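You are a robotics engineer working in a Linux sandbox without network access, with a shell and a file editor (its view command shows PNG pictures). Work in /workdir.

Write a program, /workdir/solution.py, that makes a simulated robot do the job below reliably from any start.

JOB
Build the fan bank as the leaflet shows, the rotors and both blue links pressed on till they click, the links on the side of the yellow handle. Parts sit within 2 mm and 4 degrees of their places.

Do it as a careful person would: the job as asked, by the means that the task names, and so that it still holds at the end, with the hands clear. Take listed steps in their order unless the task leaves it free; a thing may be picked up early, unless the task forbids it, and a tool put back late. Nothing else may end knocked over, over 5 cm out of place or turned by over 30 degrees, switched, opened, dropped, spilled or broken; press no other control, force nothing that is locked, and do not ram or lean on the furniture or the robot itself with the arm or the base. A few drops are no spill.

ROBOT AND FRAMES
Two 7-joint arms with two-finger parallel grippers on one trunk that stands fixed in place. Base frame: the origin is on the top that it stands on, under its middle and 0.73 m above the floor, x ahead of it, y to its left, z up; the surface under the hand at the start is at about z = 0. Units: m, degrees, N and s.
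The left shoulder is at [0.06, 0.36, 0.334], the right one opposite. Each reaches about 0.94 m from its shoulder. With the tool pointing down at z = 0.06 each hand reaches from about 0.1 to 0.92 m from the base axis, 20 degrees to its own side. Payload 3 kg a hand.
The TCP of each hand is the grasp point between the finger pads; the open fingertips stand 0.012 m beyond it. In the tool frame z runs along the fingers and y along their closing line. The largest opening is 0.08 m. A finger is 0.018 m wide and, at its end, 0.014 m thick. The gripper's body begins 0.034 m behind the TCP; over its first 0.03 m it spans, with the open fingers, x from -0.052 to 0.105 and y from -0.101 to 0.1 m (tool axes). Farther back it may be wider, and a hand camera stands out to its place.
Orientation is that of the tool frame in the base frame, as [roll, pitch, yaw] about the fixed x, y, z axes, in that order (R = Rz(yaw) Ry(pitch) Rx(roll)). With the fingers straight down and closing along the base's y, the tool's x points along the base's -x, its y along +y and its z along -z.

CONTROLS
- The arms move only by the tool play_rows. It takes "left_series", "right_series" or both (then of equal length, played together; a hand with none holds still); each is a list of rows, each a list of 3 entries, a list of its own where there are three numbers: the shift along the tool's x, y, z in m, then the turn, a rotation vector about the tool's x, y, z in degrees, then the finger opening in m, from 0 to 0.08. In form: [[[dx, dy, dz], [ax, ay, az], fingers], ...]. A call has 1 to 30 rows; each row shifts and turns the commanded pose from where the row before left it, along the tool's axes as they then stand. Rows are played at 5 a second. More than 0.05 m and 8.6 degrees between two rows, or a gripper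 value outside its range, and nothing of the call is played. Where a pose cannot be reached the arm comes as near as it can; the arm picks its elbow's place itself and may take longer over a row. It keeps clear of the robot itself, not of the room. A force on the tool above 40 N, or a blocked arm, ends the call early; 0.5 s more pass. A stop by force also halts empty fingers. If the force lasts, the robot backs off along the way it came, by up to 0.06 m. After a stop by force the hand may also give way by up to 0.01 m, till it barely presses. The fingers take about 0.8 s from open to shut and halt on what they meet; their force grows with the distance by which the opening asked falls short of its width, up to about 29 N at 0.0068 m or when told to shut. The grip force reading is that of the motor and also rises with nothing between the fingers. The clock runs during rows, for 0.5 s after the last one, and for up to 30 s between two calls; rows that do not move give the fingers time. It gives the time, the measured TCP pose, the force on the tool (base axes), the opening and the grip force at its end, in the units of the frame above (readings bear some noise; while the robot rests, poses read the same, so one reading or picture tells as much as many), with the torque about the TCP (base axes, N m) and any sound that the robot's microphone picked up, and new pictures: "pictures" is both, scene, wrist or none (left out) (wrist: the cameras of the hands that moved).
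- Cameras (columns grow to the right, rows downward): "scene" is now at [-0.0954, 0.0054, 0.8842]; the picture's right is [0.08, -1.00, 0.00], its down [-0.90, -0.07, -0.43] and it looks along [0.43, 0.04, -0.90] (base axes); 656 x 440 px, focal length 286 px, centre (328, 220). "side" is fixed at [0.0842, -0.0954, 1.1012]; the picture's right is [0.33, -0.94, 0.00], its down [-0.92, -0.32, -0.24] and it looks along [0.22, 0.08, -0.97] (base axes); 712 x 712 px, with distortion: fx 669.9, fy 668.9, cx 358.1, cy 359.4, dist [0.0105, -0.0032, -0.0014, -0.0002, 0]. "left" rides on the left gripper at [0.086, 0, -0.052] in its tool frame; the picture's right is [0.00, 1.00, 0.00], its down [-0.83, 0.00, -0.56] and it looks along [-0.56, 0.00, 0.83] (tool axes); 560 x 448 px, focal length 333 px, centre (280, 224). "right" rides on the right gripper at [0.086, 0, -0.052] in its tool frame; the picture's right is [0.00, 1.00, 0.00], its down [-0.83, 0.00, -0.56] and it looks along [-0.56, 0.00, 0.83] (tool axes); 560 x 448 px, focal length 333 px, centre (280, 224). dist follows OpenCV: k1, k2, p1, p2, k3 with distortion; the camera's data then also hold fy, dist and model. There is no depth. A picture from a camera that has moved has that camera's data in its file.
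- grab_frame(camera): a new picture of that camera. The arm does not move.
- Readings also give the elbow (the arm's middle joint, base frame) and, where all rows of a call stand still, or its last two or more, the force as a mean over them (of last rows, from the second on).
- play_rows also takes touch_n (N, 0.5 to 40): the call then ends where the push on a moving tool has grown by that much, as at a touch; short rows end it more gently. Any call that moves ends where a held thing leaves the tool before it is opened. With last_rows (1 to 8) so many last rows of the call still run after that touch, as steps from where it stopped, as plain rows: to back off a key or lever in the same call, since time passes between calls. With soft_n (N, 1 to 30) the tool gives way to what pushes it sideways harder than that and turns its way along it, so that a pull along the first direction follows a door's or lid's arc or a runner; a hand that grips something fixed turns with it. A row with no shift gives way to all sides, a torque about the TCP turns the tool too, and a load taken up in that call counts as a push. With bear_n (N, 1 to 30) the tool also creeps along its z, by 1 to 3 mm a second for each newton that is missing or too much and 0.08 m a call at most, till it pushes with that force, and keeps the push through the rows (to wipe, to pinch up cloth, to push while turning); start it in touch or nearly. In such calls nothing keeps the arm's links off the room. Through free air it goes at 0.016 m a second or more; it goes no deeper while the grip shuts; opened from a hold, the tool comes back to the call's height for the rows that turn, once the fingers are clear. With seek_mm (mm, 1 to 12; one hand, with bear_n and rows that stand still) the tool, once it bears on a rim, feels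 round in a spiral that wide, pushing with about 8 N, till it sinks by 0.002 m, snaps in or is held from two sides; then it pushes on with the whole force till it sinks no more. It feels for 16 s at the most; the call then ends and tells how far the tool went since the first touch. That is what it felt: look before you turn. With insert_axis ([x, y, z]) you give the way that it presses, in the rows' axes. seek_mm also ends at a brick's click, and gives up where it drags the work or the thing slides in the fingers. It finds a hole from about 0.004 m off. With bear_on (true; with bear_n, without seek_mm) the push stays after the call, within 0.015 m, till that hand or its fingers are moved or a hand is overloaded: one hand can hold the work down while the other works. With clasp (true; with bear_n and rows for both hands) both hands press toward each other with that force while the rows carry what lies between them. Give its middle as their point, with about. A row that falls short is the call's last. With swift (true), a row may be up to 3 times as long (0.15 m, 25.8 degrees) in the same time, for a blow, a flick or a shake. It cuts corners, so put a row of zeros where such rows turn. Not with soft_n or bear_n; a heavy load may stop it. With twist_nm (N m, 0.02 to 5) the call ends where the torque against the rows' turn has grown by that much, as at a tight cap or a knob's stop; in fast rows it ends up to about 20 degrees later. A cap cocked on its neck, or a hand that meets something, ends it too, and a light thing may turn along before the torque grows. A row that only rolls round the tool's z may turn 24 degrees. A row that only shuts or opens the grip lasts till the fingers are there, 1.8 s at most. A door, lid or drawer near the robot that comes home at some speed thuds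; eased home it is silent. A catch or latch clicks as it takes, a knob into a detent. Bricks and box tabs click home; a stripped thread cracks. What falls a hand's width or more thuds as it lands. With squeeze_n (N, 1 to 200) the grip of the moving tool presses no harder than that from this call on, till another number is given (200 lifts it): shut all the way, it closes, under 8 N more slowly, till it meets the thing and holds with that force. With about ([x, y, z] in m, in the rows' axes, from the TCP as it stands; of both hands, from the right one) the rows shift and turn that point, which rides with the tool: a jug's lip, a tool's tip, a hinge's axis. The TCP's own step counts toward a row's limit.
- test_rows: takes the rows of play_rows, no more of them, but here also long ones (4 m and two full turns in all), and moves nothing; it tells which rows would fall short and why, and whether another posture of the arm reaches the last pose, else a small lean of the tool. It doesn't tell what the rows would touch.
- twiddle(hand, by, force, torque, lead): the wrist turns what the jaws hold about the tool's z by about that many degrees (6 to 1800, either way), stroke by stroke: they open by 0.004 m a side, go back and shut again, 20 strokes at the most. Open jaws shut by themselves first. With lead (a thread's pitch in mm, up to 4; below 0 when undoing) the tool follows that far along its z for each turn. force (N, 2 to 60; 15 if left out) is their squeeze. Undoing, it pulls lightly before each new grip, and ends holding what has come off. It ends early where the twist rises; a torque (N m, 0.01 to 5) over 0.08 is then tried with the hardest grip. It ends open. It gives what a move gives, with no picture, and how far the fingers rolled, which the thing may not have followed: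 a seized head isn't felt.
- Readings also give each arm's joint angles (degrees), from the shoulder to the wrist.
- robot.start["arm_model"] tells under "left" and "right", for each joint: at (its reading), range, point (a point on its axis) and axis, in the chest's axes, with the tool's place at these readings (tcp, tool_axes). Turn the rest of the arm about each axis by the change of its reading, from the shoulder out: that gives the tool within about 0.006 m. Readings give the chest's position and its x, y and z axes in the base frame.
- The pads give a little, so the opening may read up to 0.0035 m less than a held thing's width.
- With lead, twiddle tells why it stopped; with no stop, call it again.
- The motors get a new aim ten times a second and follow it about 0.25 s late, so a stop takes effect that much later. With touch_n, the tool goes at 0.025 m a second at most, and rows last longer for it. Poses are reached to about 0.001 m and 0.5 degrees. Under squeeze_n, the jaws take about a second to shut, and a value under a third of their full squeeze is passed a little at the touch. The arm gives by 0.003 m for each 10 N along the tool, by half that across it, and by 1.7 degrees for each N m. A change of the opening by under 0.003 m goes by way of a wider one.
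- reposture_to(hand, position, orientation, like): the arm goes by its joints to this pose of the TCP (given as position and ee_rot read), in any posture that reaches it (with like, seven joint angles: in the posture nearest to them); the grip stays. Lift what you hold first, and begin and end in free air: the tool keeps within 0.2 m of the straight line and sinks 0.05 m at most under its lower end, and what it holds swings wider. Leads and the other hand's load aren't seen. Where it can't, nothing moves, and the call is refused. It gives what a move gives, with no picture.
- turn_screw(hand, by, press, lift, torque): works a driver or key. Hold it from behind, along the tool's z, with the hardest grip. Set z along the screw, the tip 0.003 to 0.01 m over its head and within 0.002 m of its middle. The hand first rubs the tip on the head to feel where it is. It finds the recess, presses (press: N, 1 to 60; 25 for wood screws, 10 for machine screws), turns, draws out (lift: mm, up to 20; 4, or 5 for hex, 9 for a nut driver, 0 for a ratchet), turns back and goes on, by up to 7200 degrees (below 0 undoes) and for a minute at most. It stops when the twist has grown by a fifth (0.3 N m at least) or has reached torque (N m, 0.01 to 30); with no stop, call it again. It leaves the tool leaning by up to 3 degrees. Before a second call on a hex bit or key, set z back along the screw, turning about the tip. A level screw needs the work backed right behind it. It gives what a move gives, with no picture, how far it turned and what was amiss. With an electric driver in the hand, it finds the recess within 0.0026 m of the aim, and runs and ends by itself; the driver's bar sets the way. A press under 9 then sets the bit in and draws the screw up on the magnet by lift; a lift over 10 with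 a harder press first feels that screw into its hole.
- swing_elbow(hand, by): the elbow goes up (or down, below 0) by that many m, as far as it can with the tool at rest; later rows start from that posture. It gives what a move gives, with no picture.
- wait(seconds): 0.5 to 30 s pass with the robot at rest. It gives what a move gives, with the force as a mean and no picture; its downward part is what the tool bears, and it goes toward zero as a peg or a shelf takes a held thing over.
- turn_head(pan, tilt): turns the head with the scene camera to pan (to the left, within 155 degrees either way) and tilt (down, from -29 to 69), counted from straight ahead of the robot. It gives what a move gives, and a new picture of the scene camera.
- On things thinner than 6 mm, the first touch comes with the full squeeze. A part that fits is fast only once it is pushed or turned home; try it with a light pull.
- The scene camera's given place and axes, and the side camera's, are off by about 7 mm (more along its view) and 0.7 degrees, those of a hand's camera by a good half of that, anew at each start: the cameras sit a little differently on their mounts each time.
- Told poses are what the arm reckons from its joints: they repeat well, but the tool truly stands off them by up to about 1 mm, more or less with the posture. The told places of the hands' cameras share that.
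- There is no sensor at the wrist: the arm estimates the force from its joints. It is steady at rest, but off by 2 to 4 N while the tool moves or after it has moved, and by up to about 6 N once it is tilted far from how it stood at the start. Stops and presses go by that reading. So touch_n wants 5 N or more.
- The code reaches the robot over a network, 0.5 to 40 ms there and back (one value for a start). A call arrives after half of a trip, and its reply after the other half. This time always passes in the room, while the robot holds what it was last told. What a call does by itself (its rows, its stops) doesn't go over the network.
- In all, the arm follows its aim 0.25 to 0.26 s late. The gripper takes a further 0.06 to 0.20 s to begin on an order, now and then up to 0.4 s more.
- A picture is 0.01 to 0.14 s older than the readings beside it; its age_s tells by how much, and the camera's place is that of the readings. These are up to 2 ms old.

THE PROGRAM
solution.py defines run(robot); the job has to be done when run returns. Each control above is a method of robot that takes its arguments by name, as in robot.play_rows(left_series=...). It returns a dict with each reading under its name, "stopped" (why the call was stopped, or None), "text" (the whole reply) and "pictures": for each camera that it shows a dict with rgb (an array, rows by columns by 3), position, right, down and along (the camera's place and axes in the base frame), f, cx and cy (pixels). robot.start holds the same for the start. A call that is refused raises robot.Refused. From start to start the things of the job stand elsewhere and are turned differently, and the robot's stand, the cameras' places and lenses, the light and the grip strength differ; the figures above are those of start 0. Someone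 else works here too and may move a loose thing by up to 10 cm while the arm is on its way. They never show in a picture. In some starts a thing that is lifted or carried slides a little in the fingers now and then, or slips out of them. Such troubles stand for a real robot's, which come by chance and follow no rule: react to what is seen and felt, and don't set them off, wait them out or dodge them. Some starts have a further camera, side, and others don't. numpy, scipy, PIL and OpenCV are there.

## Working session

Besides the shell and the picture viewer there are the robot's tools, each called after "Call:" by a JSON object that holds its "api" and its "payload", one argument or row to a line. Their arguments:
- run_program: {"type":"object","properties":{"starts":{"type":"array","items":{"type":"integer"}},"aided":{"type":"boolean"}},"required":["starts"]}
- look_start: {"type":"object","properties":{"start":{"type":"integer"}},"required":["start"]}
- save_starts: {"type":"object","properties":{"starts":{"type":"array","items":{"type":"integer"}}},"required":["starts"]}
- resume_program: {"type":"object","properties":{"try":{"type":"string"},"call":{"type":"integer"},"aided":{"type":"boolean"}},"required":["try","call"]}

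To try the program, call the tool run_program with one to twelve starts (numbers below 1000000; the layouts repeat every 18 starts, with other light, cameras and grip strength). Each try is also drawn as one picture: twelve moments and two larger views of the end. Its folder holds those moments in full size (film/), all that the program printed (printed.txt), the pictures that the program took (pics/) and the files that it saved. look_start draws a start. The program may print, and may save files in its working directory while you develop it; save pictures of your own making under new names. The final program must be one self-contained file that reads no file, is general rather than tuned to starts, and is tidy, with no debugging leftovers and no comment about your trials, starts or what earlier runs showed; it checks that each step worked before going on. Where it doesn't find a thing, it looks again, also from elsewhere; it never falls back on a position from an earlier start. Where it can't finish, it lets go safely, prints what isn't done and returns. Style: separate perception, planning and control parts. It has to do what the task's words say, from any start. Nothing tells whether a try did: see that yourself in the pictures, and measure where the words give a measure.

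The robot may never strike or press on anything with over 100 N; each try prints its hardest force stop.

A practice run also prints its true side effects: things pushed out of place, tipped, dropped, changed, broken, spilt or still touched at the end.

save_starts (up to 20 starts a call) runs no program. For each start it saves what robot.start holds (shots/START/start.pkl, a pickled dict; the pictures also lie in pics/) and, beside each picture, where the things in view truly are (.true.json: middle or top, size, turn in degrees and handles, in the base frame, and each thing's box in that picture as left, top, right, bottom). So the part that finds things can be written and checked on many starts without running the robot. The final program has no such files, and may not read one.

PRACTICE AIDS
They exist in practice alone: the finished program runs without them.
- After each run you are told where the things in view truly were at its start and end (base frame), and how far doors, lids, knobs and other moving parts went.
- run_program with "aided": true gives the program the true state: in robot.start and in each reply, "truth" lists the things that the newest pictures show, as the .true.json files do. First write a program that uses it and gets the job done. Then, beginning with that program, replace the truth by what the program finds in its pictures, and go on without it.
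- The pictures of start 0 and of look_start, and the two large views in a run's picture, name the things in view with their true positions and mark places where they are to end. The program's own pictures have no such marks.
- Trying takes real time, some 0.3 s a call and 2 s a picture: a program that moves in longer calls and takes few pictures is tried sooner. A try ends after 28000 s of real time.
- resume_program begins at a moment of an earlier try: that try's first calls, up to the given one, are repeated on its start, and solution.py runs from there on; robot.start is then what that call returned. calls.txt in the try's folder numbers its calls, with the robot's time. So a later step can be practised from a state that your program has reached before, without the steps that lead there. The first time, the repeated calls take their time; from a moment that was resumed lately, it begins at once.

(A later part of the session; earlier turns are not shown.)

```bash
cd /workdir && sed -n '228,312p' runs/024_start609/log.txt | cut -c1-220; echo ......; sed -n '378,435p' runs/024_start609/log.txt | cut -c1-220; cat dev/attitudes.py
```

```text
[644 864s]   v105 confirm link [ 310.8 -304.6   24. ] [ 0.3 46.9  0.5] d[-0.1  0.2  0. ] [-0.4 -0.1  0.4] 0.87   TRUE [ 313. -305.   26.] y0.0 t47
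[648 868s]     sink to 40.4 F7 left -0.0 F [ 0.4 -0.4 -0.5]
[649 870s]     grasp True 8.8 9.5
[651 871s]   v106 hold d[0.1 0.  0.2] [-0.2 -0.9 -0.1] 0.66
[661 881s]   v107 hold d[ 0.  -0.2  0.1] [ 0.7 -0.5 -0.1] 0.84
[665 884s]     sink to 37.2 F7 left 0.4 F [-1.2 -0.1 -0.5]
[666 884s]   v108 hold d[-0.  -0.   0.1] [-0.1 -0.1 -0.1] 0.92
[671 889s]     sink to 31.8 F7 left 3.9 F [-0.9  0.2  0.3]
[676 894s] v109 stock L(480,-326,18/t89) L(310,-304,21/t0)
[676 894s] PLAN link [ 310.8 -304.5   21. ] [-0.1 -0.  43.8] left cost 0.7 lean 9 open 37 seat [ 51  55  25  75 -18  64  31]
[680 899s]   v110 measure link [ 311.3 -304.2   21. ] [ 0.  -0.  43.5] d[ 0.5  0.3 -0. ] [ 0.1  0.1 -0.4] 0.90   TRUE [ 311. -304.   24.] y-136.0 t0
[684 903s]     sink to 50.9 F7 left 0.6 F [-0.4 -1.  -0.1]
[685 903s]   v111 follow link [ 311.1 -304.6   21. ] [ 0.1  0.  44.2] d[-0.2 -0.4 -0. ] [0.  0.  0.8] 0.82   TRUE [ 311. -304.   24.] y-136.0 t0
[689 907s]     sink to 36.9 F7 left -1.0 F [ 0.1 -1.1 -0.6]
[690 909s]     grasp True 25.5 10.4
[692 910s]   v112 hold d[-0.1 -0.1 -0.2] [0.2 0.5 0.3] 0.90
[702 918s]   v113 hold d[-0.1 -0.1 -0.1] [-0.1 -0.2  0.3] 0.98
[702 918s]   v113 carrier d[ 0.1  0.7 -0.4] [-0.   0.4 -0.1] 0.77
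[706 922s]     sink to 72.1 F7 left -0.4 F [-0.2 -0.3 -1.3]
[708 922s]   v114 hold d[-0.1  0.  -0. ] [-0.1 -0.4  0. ] 0.93
[708 922s]   v114 carrier d[ 0.2 -0.  -0.3] [-0.  0. -0.] 0.73
[713 928s]     sink to 56.3 F7 left 5.1 F [-0.7  1.3  3.2]
[714 930s]     sink to 54.2 F14 left 7.2 F [-1.7  1.3  3.1]
[715 932s]     sink to 51.8 F22 left 9.6 F [ 0.3 -0.8  1. ]
[715 932s]     pressed link left -0.0 d[ 0.6 -0.4 -0. ] [ 0.2  0.1 -0.3]
[718 934s]   v115 carrier d[-0.3  0.2  0.3] [-0.   0.1 -0.1] 0.74
[718 934s]   v115 measure link [258.6 -62.   47. ] [ 0.   0.  89.7] d[-0.1 -0.4 -0.1] [ 0.1 -0.5 -0. ] 0.84   TRUE [259. -62.  50.] y-90.0 t0
[718 934s]   SEATED link 0
[722 939s] v116 stock L(480,-326,18/t90)
[722 939s] PLAN link [ 480.7 -326.9   18.5] [90.  -0.  66.1] right cost 2.7 lean 45 open 37 stand [ -4  29   1 118  15  76  12]
[731 952s]   v117 measure link [ 480.3 -327.    18.5] [90.   0.  66.3] d[-0.5 -0.1 -0. ] [-0.  -0.   0.2] 0.87   TRUE [ 483. -328.   19.] y66.0 t90
[735 957s]     sink to 41.3 F7 left -0.2 F [ 2.6 -1.8  4. ]
[736 957s]   v118 follow link [ 480.2 -327.1   18.4] [90.   0.  66.3] d[-0.1 -0.1 -0. ] [0. 0. 0.] 0.80   TRUE [ 483. -328.   19.] y66.0 t90
[740 961s]     sink to 30.0 F7 left -0.5 F [ 2.1 -0.9  2.6]
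[741 963s]     grasp True 25.5 9.5
[743 964s]   v119 hold d[0.1 0.  0.5] [ 0.1 -2.6 -0.1] 0.71
[749 971s]    ! reposture_to stopped (right hand): the held thing left the tool; the commanded pose is now the measured one
the link slipped out of the fingers
[758 982s] v120 stock L(483,-271,13/t0)
[761 986s] v121 stock L(477,-272,18/t90)
[764 989s]   v122 LOCATE [ 477.2 -272.2   18.3] [87.3  0.3 92.5] 0.89   TRUE [ 480. -272.   19.] y93.0 t90
[764 989s] PLAN link [ 477.1 -272.1   18.5] [90.  -0.  92.5] right cost 3.2 lean 0 open 37 spot [  9  11   2 149  -1  19  10]
[768 1005s]   v123 measure link [ 477.1 -272.3   18.4] [90.  -0.  92.7] d[ 0.  -0.2 -0.1] [ 0.  -0.   0.1] 0.81   TRUE [ 480. -272.   19.] y93.0 t90
[772 1010s]     sink to 38.4 F7 left -0.6 F [ 1.5 -1.9  1.6]
[773 1010s]   v124 follow link [ 476.1 -272.5   18.1] [90.1 -0.  92.8] d[-1.  -0.2 -0.3] [0.  0.1 0.1] 0.63   TRUE [ 480. -272.   19.] y93.0 t90
[777 1013s]     sink to 26.8 F7 left 0.4 F [-0.1 -1.5  2.2]
[778 1015s]     grasp True 25.5 10.7
[780 1016s]   v125 hold d[-0.4  0.  -0.6] [ 0.1 -0.7 -0.1] 0.75
[785 1020s]   v126 hold d[-0.1 -0.1 -0.1] [-0.1  1.   0. ] 0.91
[789 1024s]     sink to 30.3 F7 left -0.3 F [ 0.9 -1.5  1.9]
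[790 1024s]   v127 hold d[ 0.1 -0.1  0.1] [-0.5  0.1  0.1] 0.80
[795 1028s]     sink to 24.9 F7 left 1.9 F [ 0.5 -0.4  0.8]
[801 1035s] v128 stock L(380,-304,18/t90)
[801 1035s] PLAN link [ 381.  -304.1   18.5] [ 90.   -0.  135.1] left cost 1.4 lean 45 open 37 stand [36 53 26 86 36 44 70]
[809 1048s]   v129 measure link [ 381.3 -304.    18.5] [ 90.   -0.  134.9] d[ 0.3  0.1 -0. ] [ 0.  -0.  -0.2] 0.92   TRUE [ 383. -301.   19.] y135.0 t90
[813 1053s]     sink to 41.4 F7 left 0.8 F [ 0.   0.  -1.2]
[814 1053s]   v130 follow link [ 381.5 -304.2   18.6] [ 90.   -0.  135.2] d[ 0.2 -0.2  0.1] [ 0.  -0.   0.3] 0.71   TRUE [ 383. -301.   19.] y135.0 t90
[818 1057s]     sink to 30.2 F7 left 0.9 F [-0.2 -0.7 -0.8]
[819 1059s]     grasp True 25.5 10.0
[821 1060s]   v131 hold d[ 0.1 -0.1 -0.1] [ 0.5  1.2 -0.3] 0.86
[821 1060s]    ROUTE instead of beeline 4
[828 1066s]   v132 hold d[ 0.  -0.1  0.3] [ 0.7 -1.6 -0.4] 0.89
[828 1066s]   v132 stand d[ 1.   0.5 -0.2] [-0.1  0.   0.1] 0.70
[832 1070s]     sink to 47.9 F7 left 0.4 F [-0.1 -1.5 -0.4]
[833 1070s]   v133 hold d[-0.1  0.   0.1] [ 0.  -1.1  0.2] 0.89
[833 1070s]   v133 stand d[-0.  -0.1 -0.3] [-0.  0.  0.] 0.61
[838 1075s]     sink to 35.3 F7 left 2.0 F [-1.6  0.3  3.3]
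[846 1086s] v134 stock L(465,-259,22/t0)
[846 1086s] PLAN link [ 465.4 -259.4   22. ] [ -0.   -0.  -90.5] left cost 0.6 lean 0 open 37 seat [53 52  5 76 -5 52 59]
[851 1093s]   v135 measure link [ 465.3 -260.    22. ] [ -0.   -0.  -90.4] d[-0.1 -0.6 -0. ] [-0.  0.  0.] 0.87   TRUE [ 465. -260.   25.] y89.0 t0
[855 1098s]     sink to 50.5 F7 left -0.1 F [ 0.1 -0.7 -0.7]
[856 1098s]   v136 follow link [ 465.6 -260.1   21.9] [ -0.   -0.  -90.9] d[ 0.4 -0.1 -0. ] [-0.   0.  -0.5] 0.82   TRUE [ 465. -260.   25.] y89.0 t0
[860 1102s]     sink to 36.4 F7 left -0.2 F [ 0.8 -0.6 -0.8]
[861 1103s]     grasp True 25.5 9.9
[863 1104s]   v137 hold d[ 0.2 -0.   0.3] [ 0.2  0.  -0. ] 0.98
[874 1114s]   v138 hold d[-0. -0.  0.] [0.2 0.5 0. ] 0.98
[874 1114s]   v138 carrier d[ 0.1  0.1 -0.7] [-0.1 -0.   0.1] 0.64
[878 1117s]     sink to 71.7 F7 left -0.1 F [ 0.3 -1.1 -1.7]
[880 1118s]   v139 hold d[-0.1  0.   0.1] [-0.  -0.3  0. ] 0.98
[880 1118s]   v139 carrier d[0.3 0.2 0.2] [-0.1  0.  -0.1] 0.63
[884 1123s]    ! play_rows heard: snap
[885 1124s]     sink to 56.3 F7 left 5.2 F [-0.1  0.  -0.6]
[885 1124s]     pressed link left 0.1 d[-0.   0.1  0.1] [0.1 0.  0.3]
[888 1126s]   v140 carrier d[-0.6  0.6 -0.5] [0.1 0.2 0.2] 0.67
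[888 1126s]   v140 measure link [259.9  32.8  45.4] [ 0.4 -0.1 89.9] d[ 0.9 -0.  -0.6] [ 0.2  0.3 -0.1] 0.95   TRUE [258.  33.  50.] y91.0 t0
......
[956 1199s]   v151 measure rotor [299.9  79.4  46. ] [ 0.  -0.   0.1] d[0.  0.  0.3] [ 0.1 -0.5  0. ] 0.86   TRUE [300.  80.  36.] y-90.0 t0
[956 1199s]   SEATED rotor 2
[959 1202s] v152 stock L(258,32,46/t0) L(257,-62,47/t0)
[959 1202s] PLAN link [258.   32.6  47. ] [-0.   0.  90.2] left cost 0.4 lean 9 open 37 seat [ 40   6  17 155  16  25  43]
[963 1210s]   v153 measure link [258.4  32.7  46.9] [ 0.   0.  90.3] d[ 0.3  0.1 -0.1] [-0.   0.   0.1] 0.86   TRUE [258.  33.  50.] y91.0 t0
[967 1214s]     sink to 76.8 F7 left 0.4 F [-0.6  0.1 -0.3]
[968 1214s]   v154 follow link [258.6  32.4  46.9] [ 0.1  0.  89.9] d[ 0.2 -0.3 -0.1] [-0.   0.  -0.4] 0.78   TRUE [258.  33.  50.] y91.0 t0
[972 1218s]     sink to 62.7 F7 left -0.3 F [-0.4 -0.2 -0.5]
[973 1219s]     grasp True 25.5 8.6
[976 1223s]     sink to 57.3 F7 left 5.0 F [-0.6  1.  -0.7]
[977 1224s]    ! play_rows heard: pop
[977 1224s]     sink to 55.2 F14 left 6.9 F [ 0.8 -0.6 -0.7]
[978 1226s]     sink to 52.8 F22 left 9.3 F [ 0.4 -1.4 -0.5]
[978 1226s]     pressed link left -0.3 d[ 1.  -0.8 -0.3] [-0.2  0.1 -0.2]
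[981 1228s]   v155 carrier d[ 0.1 -0.2 -1. ] [-0.1  0.4 -0. ] 0.69
[981 1228s]   v155 measure link [259.3  32.1  45.1] [ 0.3 -0.1 90. ] d[ 1.1 -0.4 -1.1] [ 0.2 -0.1  0.1] 0.92   TRUE [259.  32.  50.] y90.0 t0
[981 1228s]   SEATED link 1
[984 1232s] v156 stock L(258,-61,47/t0)
[984 1232s] PLAN link [258.2 -61.3  47. ] [ 0.1 -0.  90. ] left cost 0.4 lean 10 open 37 seat [ 53  16  10 140  13  29  51]
[987 1236s]   v157 measure link [259.5 -61.5  47.1] [ 0.  -0.  89.4] d[ 1.3 -0.3  0.1] [ 0.  -0.  -0.6] 0.84   TRUE [258. -61.  52.] y-90.0 t0
[991 1239s]     sink to 77.0 F7 left 0.8 F [ 0.6  0.6 -0.3]
[992 1239s]   v158 follow link [259.4 -61.7  47.2] [ 0.1 -0.  89.6] d[-0.1 -0.1  0.1] [0.  0.1 0.1] 0.89   TRUE [258. -61.  52.] y-90.0 t0
[996 1243s]     sink to 63.1 F7 left 0.8 F [-0.6 -0.3 -0.6]
[997 1245s]     grasp True 25.5 9.6
[1000 1248s]    ! play_rows heard: snap
[1001 1249s]     sink to 58.5 F7 left 4.2 F [-0.2 -0.8  0.6]
[1001 1249s]     pressed link left -0.9 d[ 1.2  0.  -0.9] [ 0.1 -0.1  0. ]
[1004 1251s]   v159 carrier d[ 0.5 -0.6 -0.4] [-0.1  0.3 -0.2] 0.74
[1004 1251s]   v159 measure link [258.  -61.4  47. ] [ 0.   0.  90.5] d[-0.3  0.4  0.1] [ 0.  -0.3  0.7] 0.82   TRUE [258. -61.  50.] y-90.0 t0
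[1004 1251s]   SEATED link 0
[1007 1254s]   v160 FIND carrier d[ 0.1 -0.6  0. ] [-0.   0.1 -0. ] 0.78
[1007 1254s]   v160 carrier d[-0.  0. -0.] [-0.  0.  0.] 0.78
[1007 1254s]   v160 measure housing [ 299.  -109.1   47.4] [ 0.1  0.  -0.4] d[-0.1 -0.1  0.3] [ 0.2 -0.1 -0.3] 0.78   TRUE [ 299. -109.   35.] y0.0 t0
[1007 1254s]   SEATED housing 0
[1007 1254s]   v160 carrier d[-0.  0. -0.] [-0.  0.  0.] 0.78
[1007 1254s]   v160 measure housing [299.5 -15.   46.4] [-0.  -0.  -0.2] d[ 0.3 -0.  -0.6] [ 0.  -0.1 -0.1] 0.83   TRUE [300. -15.  35.] y0.0 t0
[1007 1254s]   SEATED housing 1
[1007 1254s]   v160 carrier d[-0.  0. -0.] [-0.  0.  0.] 0.78
[1007 1254s]   v160 measure housing [299.2  79.3  46.9] [-0.1  0.   0. ] d[-0.2  0.2 -0. ] [-0.1 -0.1  0.1] 0.78   TRUE [300.  80.  35.] y90.0 t0
[1007 1254s]   SEATED housing 2
[1007 1254s]   v160 carrier d[-0.  0. -0.] [-0.  0.  0.] 0.78
[1007 1254s]   v160 measure rotor [299.4 -15.   45.7] [-0.  -0.  -0.1] d[ 0.2 -0.  -0.3] [ 0.  -0.1 -0. ] 0.93   TRUE [300. -15.  36.] y-30.0 t0
[1007 1254s]   SEATED rotor 1
[1007 1254s]   v160 carrier d[-0.  0. -0.] [-0.  0.  0.] 0.78
[1007 1254s]   v160 measure rotor [ 299.  -109.3   45.4] [ 0.  -0.  -0.1] d[-0.1 -0.3 -0.7] [ 0.1 -0.1  0. ] 0.93   TRUE [ 300. -109.   36.] y-61.0 t0
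[1007 1254s]   SEATED rotor 0
[1007 1254s]   v160 carrier d[-0.  0. -0.] [-0.  0.  0.] 0.78
[1007 1254s]   v160 measure rotor [299.1  79.4  45.5] [-0.   0.  -0.1] d[-0.2  0.4 -0.4] [ 0.  -0.1 -0. ] 0.92   TRUE [300.  79.  36.] y-90.0 t0
[1007 1254s]   SEATED rotor 2
[1007 1254s]   v160 carrier d[-0.  0. -0.] [-0.  0.  0.] 0.78
[1007 1254s]   v160 measure link [257.   31.3  46.9] [ 4.2  0.2 90.5] d[-1.1 -0.7 -0.1] [-0.2  4.1  0.6] 0.78   TRUE [259.  32.  50.] y90.0 t0
[1007 1254s]   SEATED link 1
[1007 1254s]   v160 carrier d[-0.  0. -0.] [-0.  0.  0.] 0.78
[1007 1254s]   v160 measure link [256.5 -61.5  46.8] [ 3.8  0.5 90. ] d[-1.4  0.4 -0.3] [-0.4  3.7  0.1] 0.76   TRUE [258. -61.  50.] y-90.0 t0
[1007 1254s]   SEATED link 0
The fan bank is built.
[1010 1262s] REAL 2152s cpu 397s
MOST_MOVES,MOST_TROUBLES=80,40
class AT: todo=['head','corner','end']; rng=None; miss=None
_pm=plan_move
def plan_move(arms,bench,part,failed=()):
    if part.kind is LINK and AT.todo and not bench.has_started(part):
        lying=abs(part.pose.R[2,1])>0.95; up=part.pose.tilt<20
        for name in AT.todo:
            if (up if name=='corner' else lying):
                if lying and part.pose.R[2,1]<0: part.pose=part.pose@level((0,0,0),180)
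                R={'corner':turn(Y,47),'head':turn(X,155),'end':turn(Y,72)@turn(X,90)}[name]
                m=choose_move(arms,bench,part,pinches(bench,part),spot_goals(bench,part,R)[:16],failed)
                log('SPOIL',name,bool(m),'%.1f'%m.cost)
                if m: AT.pending=name; return m
    AT.pending=None
    return _pm(arms,bench,part,failed)
_rel=Job.release
def release(job,goal,grip):
    if getattr(AT,'pending',None): AT.todo.remove(AT.pending); AT.pending=None
    _rel(job,goal,grip)
Job.release=release
_insp=Job.inspect
def inspect(job):
    if AT.miss is None:
        AT.miss=int(abs(job.bench.carrier.p[:2].sum())*1e9)%2; job.rig.clicks-=AT.miss; log('MISS',AT.miss,job.rig.clicks)
    return _insp(job)
Job.inspect=inspect
```

```bash
cd /workdir && grep -n "heard\|pressed link\|SEATED link\|measure link.* 4[5-9]\.[0-9]*\]\|MISS" runs/024_start613/log.txt | cut -c1-200; grep -l "pop" runs/*/log.txt; grep -h "heard" runs/*/log.txt | sed 's/.*heard/heard/' | sort | uniq -c | sort -rn
```

```text
96:[260 315s]    ! play_rows heard: snap
114:[302 364s]    ! play_rows heard: snap
132:[341 404s]    ! play_rows heard: snap
215:[620 837s]   v98 measure link [ 325.  -458.8   18.5] [90.   0.  47.5] d[ 0.2  0.2 -0. ] [-0.  -0.  -0.3] 0.85   TRUE [ 327. -461.   19.] y48.0 t90
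241:[701 925s]    ! play_rows heard: snap
243:[702 926s]     pressed link left 0.1 d[-0.4 -0.2  0.1] [-0.1 -0.4 -0. ]
245:[705 928s]   v109 measure link [ 209.1 -212.    46.8] [-0.   0.  90.6] d[-0.5  0.2  0.1] [0.  0.5 0.6] 0.96   TRUE [ 209. -212.   50.] y-90.0 t0
246:[705 928s]   SEATED link 0
287:[840 1094s]    ! play_rows heard: snap
289:[840 1094s]     pressed link left 0.0 d[-0.2  0.6  0. ] [-0.2  0.1  0.3]
291:[843 1096s]   v129 measure link [ 209.2 -117.7   46.9] [ 0.   0.  90.9] d[-0.   0.1  0. ] [ 0.  -0.1  0.6] 0.90   TRUE [ 209. -118.   50.] y91.0 t0
292:[843 1096s]   SEATED link 1
293:[843 1096s] MISS 1 4
315:[847 1100s]   SEATED link 0
318:[847 1100s]   SEATED link 1
361:[923 1189s]   v142 measure link [ 208.9 -211.6   46.8] [-0.   0.  90.4] d[-0.1  0.1 -0.1] [-0. -0. -0.] 0.90   TRUE [ 209. -212.   50.] y-90.0 t0
368:[938 1204s]    ! play_rows heard: pop
370:[938 1204s]     pressed link left -0.4 d[ 0.   0.3 -0.4] [-0.  0.  0.]
372:[941 1206s]   v144 measure link [ 208.7 -211.3   46.9] [-0.   0.  90.1] d[-0.3  0.2  0.1] [ 0.  -0.4  0.1] 0.90   TRUE [ 209. -212.   50.] y-90.0 t0
373:[941 1206s]   SEATED link 0
382:[961 1230s]    ! play_rows heard: pop
384:[962 1232s]    ! play_rows heard: snap
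386:[962 1232s]     pressed link left -0.1 d[ 0.3  0.4 -0.1] [-0.   0.1 -0.3]
388:[965 1234s]   v148 measure link [ 208.7 -117.6   46.9] [ 0.   0.  89.9] d[-0.4  0.4  0.3] [ 0.1 -0.2 -0.1] 0.86   TRUE [ 209. -118.   50.] y90.0 t0
389:[965 1234s]   SEATED link 1
410:[968 1237s]   v149 measure link [ 207.7 -211.3   46.7] [ 5.9  0.1 89.9] d[-1.7  0.5 -0.3] [-0.1  5.7 -0.2] 0.70   TRUE [ 209. -212.   50.] y-90.0 t0
411:[968 1237s]   SEATED link 0
413:[968 1237s]   v149 measure link [ 207.6 -117.7   46.8] [ 5.4  0.1 90.8] d[-1.7  0.2 -0.2] [-0.1  5.2  0.7] 0.70   TRUE [ 209. -118.   50.] y90.0 t0
414:[968 1237s]   SEATED link 1
457:[1043 1326s]   v161 measure link [ 209.9 -211.6   47.1] [ 0.1 -0.  90.4] d[ 0.9 -0.4  0.1] [0.  0.1 0.1] 0.89   TRUE [ 209. -212.   52.] y-90.0 t0
462:[1055 1338s]    ! play_rows heard: snap
464:[1056 1339s]     pressed link left -0.9 d[ 0.4  0.2 -0.9] [ 0.   0.1 -0.2]
466:[1059 1342s]   v163 measure link [ 208.8 -211.3   46.9] [-0.   0.  90.6] d[-0.1  0.4  0.2] [ 0.1 -0.3  0.7] 0.90   TRUE [ 209. -212.   50.] y-90.0 t0
467:[1059 1342s]   SEATED link 0
470:[1065 1351s]   v165 measure link [ 209.3 -117.5   46.9] [ 0.   0.  89.8] d[ 0.4  0.  -0. ] [-0.   0.  -0.2] 0.88   TRUE [ 209. -118.   50.] y90.0 t0
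477:[1080 1367s]    ! play_rows heard: pop
479:[1080 1367s]     pressed link left 0.2 d[0.1 0.3 0.2] [-0.   0.1  0.1]
481:[1083 1369s]   v167 measure link [ 210.2 -117.5   47.2] [ 0.  -0.  90.5] d[0.8 0.3 0.4] [ 0.  -0.1  0.6] 0.88   TRUE [ 209. -118.   52.] y90.0 t0
482:[1083 1369s]   SEATED link 1
503:[1086 1372s]   v168 measure link [ 207.5 -211.    46.7] [ 5.3 -0.1 89.8] d[-1.6  0.6 -0.2] [ 0.   5.1 -0. ] 0.66   TRUE [ 209. -211.   50.] y-90.0 t0
504:[1086 1372s]   SEATED link 0
506:[1086 1372s]   v168 measure link [ 207.3 -117.2   46.7] [ 5.9  0.  90.6] d[-1.9  0.5 -0.2] [-0.1  5.7  0.7] 0.69   TRUE [ 209. -118.   52.] y90.0 t0
507:[1086 1372s]   NOT SEATED link 1
511:[1089 1377s]   SEATED link 1
runs/022_start600/log.txt
runs/023_start602/log.txt
runs/023_start603/log.txt
runs/023_start604/log.txt
runs/023_start606/log.txt
runs/024_start608/log.txt
runs/024_start609/log.txt
runs/024_start611/log.txt
runs/024_start613/log.txt
    397 heard: snap
     14 heard: pop
      1 heard: thud | stopped (right hand): the held thing left the tool; the commanded pose is now the measured one
      1 heard: pop | stopped in row 3 (left hand): the held thing left the tool; the commanded pose is now the measured one
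```

```bash
cd /workdir; cat dev/p2_parts.py
```

```text
# ======================================================================================
# The kit and the bench. Measures are in mm, in each thing's own frame.
# ======================================================================================

PITCH = 94.0                     # from one fan to the next
BORE = 43.75                     # the radius of a housing's opening
HOLE = 41.25                     # from a fan's middle to its corner holes, along x and y
SLOTS = (-PITCH, 0.0, PITCH)
HOLES = [(x, y) for x in (-HOLE, HOLE) for y in (-HOLE, HOLE)]
PINS = [(x, slot + y) for slot in SLOTS for x, y in HOLES]

# The board's frame lies in the middle of its top, with x away from the robot.
BOARD_TOP = 14.0
BOARD = Box((-150, 150), (-410, 410), (-BOARD_TOP, 0))
RAILS = [Box((28, 150), (y - 6, y + 6), (0, 9)) for y in (-85, 85)]
STANDS = [level(np.array([105, y, 8]) * MM, 90) for y in (-195, -245)]
STAND = Box((-13, 13), (-8, 8), (-8, 0))
CARRIER_ON_BOARD = Pose(np.array([-60, 0, 5]) * MM)
LEAFLET_ON_BOARD = Pose(np.array([175, 0, -BOARD_TOP]) * MM)
TABLE = Box((-430, 390), (-620, 620), (-100, -BOARD_TOP))
WALLS = [Box((390, 900), (-2000, 2000), (-500, 2000)), Box((-2000, 2000), (-1200, -620), (-500, 2000))]

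# The leaflet's frame lies in the middle of its front foot, from which it leans back.
LEAFLET = Box((0, 170), (-210, 210), (0, 305), pose=Pose(R=turn(Y, 30)))

# The carrier's frame lies on its plate in the middle of the pins, with x toward its lip.
CARRIER = [Box((-62, 54), (-152, 152), (-5, 0)), Box((39, 54), (-152, 152), (0, 15)),
           Box((-43.3, -39), (-138, 138), (0, 14.5))]

FINGER_REACH = 12.0              # of the fingertips beyond the tool's point
FINGER_HALF = 9.0


def tool_turn(yaw, lean=0.0):
    """The tool pointing down, leant about its closing line (above 0 lifts the camera) and turned about z."""
    return turn(Z, yaw) @ turn(Y, lean) @ np.diag([-1.0, 1.0, -1.0])


def grip_at(x, y, floor, yaw, lean):
    """The tool over the point x, y of a part, with the lowest edge of its fingertips at the height floor."""
    depth = FINGER_REACH * np.cos(np.radians(lean)) + FINGER_HALF * abs(np.sin(np.radians(lean)))
    return Pose(np.array([x, y, floor + depth]) * MM, tool_turn(yaw, lean))


class Kind:
    """One kind of loose part.

    boxes is its bulk. The fingers meet it over the point grip, down to the height given third, where it is
    width wide, come at it with that opening and carry it with squeeze newtons. grip_yaws are the tool's turns
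    that hold it, and turns those about its own z that leave it the same. seats are its places on the carrier,
    the last entry mm of the way to them are guided by pins or a hub, and clicks tells whether it snaps in there.
    """

    def __init__(self, name, boxes, grip, width, opening, squeeze, grip_yaws, turns, seats, entry, clicks):
        self.name, self.boxes, self.grip, self.grip_yaws, self.turns = name, boxes, grip, grip_yaws, turns
        self.squeeze = squeeze
        self.width, self.opening, self.entry, self.clicks = width * MM, opening * MM, entry * MM, clicks
        self.seats = [level(np.array(seat[:3]) * MM, seat[3]) for seat in seats]
        self.radius = 0.7 * np.linalg.norm(self.points()[:, :2], axis=1).max() / MM

    def points(self):
        return np.vstack([box.corners() for box in self.boxes])


ALL_ROUND = tuple(range(0, 360, 30))

# Its frame lies on the plate in the middle of the holes, with x away from the handle.
FILTER = Kind("dust filter", [Box((-48, 48), (-144, 144), (-3, 0)), Box((-60, -48), (-25, 25), (-3, 15))],
              grip=(-54, 0, 2.5), width=50, opening=64, squeeze=200, grip_yaws=(0, 180), turns=(0,),
              seats=[(0, 0, 3, 0)], entry=14.5, clicks=False)

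# Its frame lies in the middle of its top. It is held by the hub.
HOUSING = Kind("housing", [Box((-46, 46), (-46, 46), (-25, 0))],
               grip=(0, 0, -19.5), width=24, opening=37, squeeze=200, grip_yaws=ALL_ROUND, turns=(0, 90, 180, 270),
               seats=[(0, slot, 28, 0) for slot in SLOTS], entry=11.5, clicks=False)

# Its frame lies in the middle of its label.
ROTOR = Kind("rotor", [Box((-16, 16), (-16, 16), (-20, 0))]
             + [Box((-38, 38), (-17, 17), (-20, -8), pose=level((0, 0, 0), yaw)) for yaw in range(0, 180, 45)],
             grip=(0, 0, -6.8), width=32, opening=45, squeeze=12, grip_yaws=ALL_ROUND, turns=ALL_ROUND,
             seats=[(0, slot, 27, 0) for slot in SLOTS], entry=21, clicks=True)

# Its frame lies between the roots of its pins, with x along their row and z away from their tips.
LINK_PIN = 5.75
LINK = Kind("link", [Box((-13, 13), (-4.5, 4.5), (0, 13)), Box((-7.4, 7.4), (-1.6, 1.6), (-7, 0))],
            grip=(0, 0, 2.5), width=26, opening=37, squeeze=8, grip_yaws=(90, 270), turns=(0, 180),
            seats=[(-HOLE, y, 28, 90) for y in (-PITCH / 2, PITCH / 2)], entry=7, clicks=True)

KINDS = (FILTER, HOUSING, ROTOR, LINK)


class Part:
    """A part as last seen. One that is wedged leans on other things, so that one picture cannot tell its pose."""

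    def __init__(self, kind, pose, wedged=False):
        self.kind, self.pose, self.wedged = kind, pose, wedged

    def boxes(self, against=None):
        """Its bulk, as a part of the given kind meets it: a link is small enough to get into a housing."""
        if against is LINK and self.kind is HOUSING:
            return [Box(*HOUSING.boxes[0].bounds, pose=self.pose, bore=BORE)]
        return [box.at(self.pose) for box in self.kind.boxes]

    def is_like(self, other):
        """Whether both are sightings of the same part."""
        return self.kind is other.kind and self.pose.gap_to(other.pose)[0] < min(0.6 * self.kind.width, 0.02)

    def shift_to(self, pose):
        """How far the part's body moves at most on going to a pose in which it would look as in this one."""
        points = self.kind.boxes[0].corners()
        turns = [heading(pose.R.T @ self.pose.R[:, 0])] if self.kind is ROTOR else self.kind.turns
        return min(np.linalg.norm(pose(level((0, 0, 0), yaw)(points)) - self.pose(points), axis=1).max()
                   for yaw in turns)


class Bench:
    """What is known of the bench: where its fixtures and the loose parts are, and which seats are filled."""

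    def __init__(self, board, leaflet_on_board):
        self.leaflet_on_board = flattened(leaflet_on_board, -BOARD_TOP * MM)
        self.board = flattened(board, BOARD_TOP * MM)
        self.carrier = self.board @ CARRIER_ON_BOARD
        self.loose = []
        self.fitted = []             # the kind and the index of each filled seat

    def note_carrier(self, pose):
        self.carrier = flattened(pose, self.carrier.p[2])

    @property
    def leaflet(self):
        return self.board @ self.leaflet_on_board

    def seat(self, kind, index):
        return self.carrier @ kind.seats[index]

    def open_seats(self, kind):
        return [index for index in range(len(kind.seats)) if (kind, index) not in self.fitted]

    def loose_of(self, kind):
        return [part for part in self.loose if part.kind is kind]

    def fitted_parts(self):
        return [Part(kind, self.seat(kind, index)) for kind, index in self.fitted]

    def has_started(self, part):
        """Whether a part stands in an open seat, so far down that it may have clicked."""
        seats = [self.seat(part.kind, index) for index in self.open_seats(part.kind)]
        return any(part.shift_to(seat.raised(lift)) < 3 * MM for seat in seats
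                   for lift in np.linspace(0, 0.4 * part.kind.entry, 4))

    def large_things(self):
        return [box.at(self.board) for box in WALLS] + [LEAFLET.at(self.leaflet)]

    def fixtures(self):
        on_board = (TABLE, BOARD, *RAILS, *(STAND.at(stand) for stand in STANDS))
        return [box.at(self.board) for box in on_board] + [box.at(self.carrier) for box in CARRIER]

    def supports(self, kind):
        """All that a part of that kind may rest on."""
        return Obstacles(self.fixtures() + [box for part in self.fitted_parts() for box in part.boxes(kind)])

    def small_things(self, but, within):
        """All that is on the table, but for one part and, if that is a fan's, the rest of the fan at a point."""
        boxes = self.fixtures() + [LEAFLET.at(self.leaflet)]
        for part in self.loose + self.fitted_parts():
            same_fan = {part.kind, but.kind} <= {HOUSING, ROTOR} and np.linalg.norm((part.pose.p - within)[:2]) < 0.02
            if part is not but and not same_fan:
                boxes += part.boxes(but.kind)
        return Obstacles(boxes)

    def is_free(self, part, pose):
        """Whether nothing would stand close around a part that rests in this pose."""
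        points = part.kind.points()
        around = np.vstack([circle(k * np.abs(points).max() / MM, 5, n=16) for k in (0, 0.8, 1.6)])
        foot = (*pose.p[:2], pose(points)[:, 2].min())
        return self.small_things(part, part.pose.p).distance(foot + around).min() > 4 * MM

    def floors_near(self, point, kind):
        """The heights of what a part of that kind may rest on at this point."""
        heights = np.arange(70) * MM
        rings = np.linspace(0, kind.radius, 2 + int(kind.radius / 10))
        probes = point * [1, 1, 0] + np.vstack([circle(ring, 0, n=8) for ring in rings])
        inside = self.supports(kind).distance(probes[:, None] + heights[:, None] * Z) < 0.5 * MM
        return np.unique((inside * heights).max(1))
```

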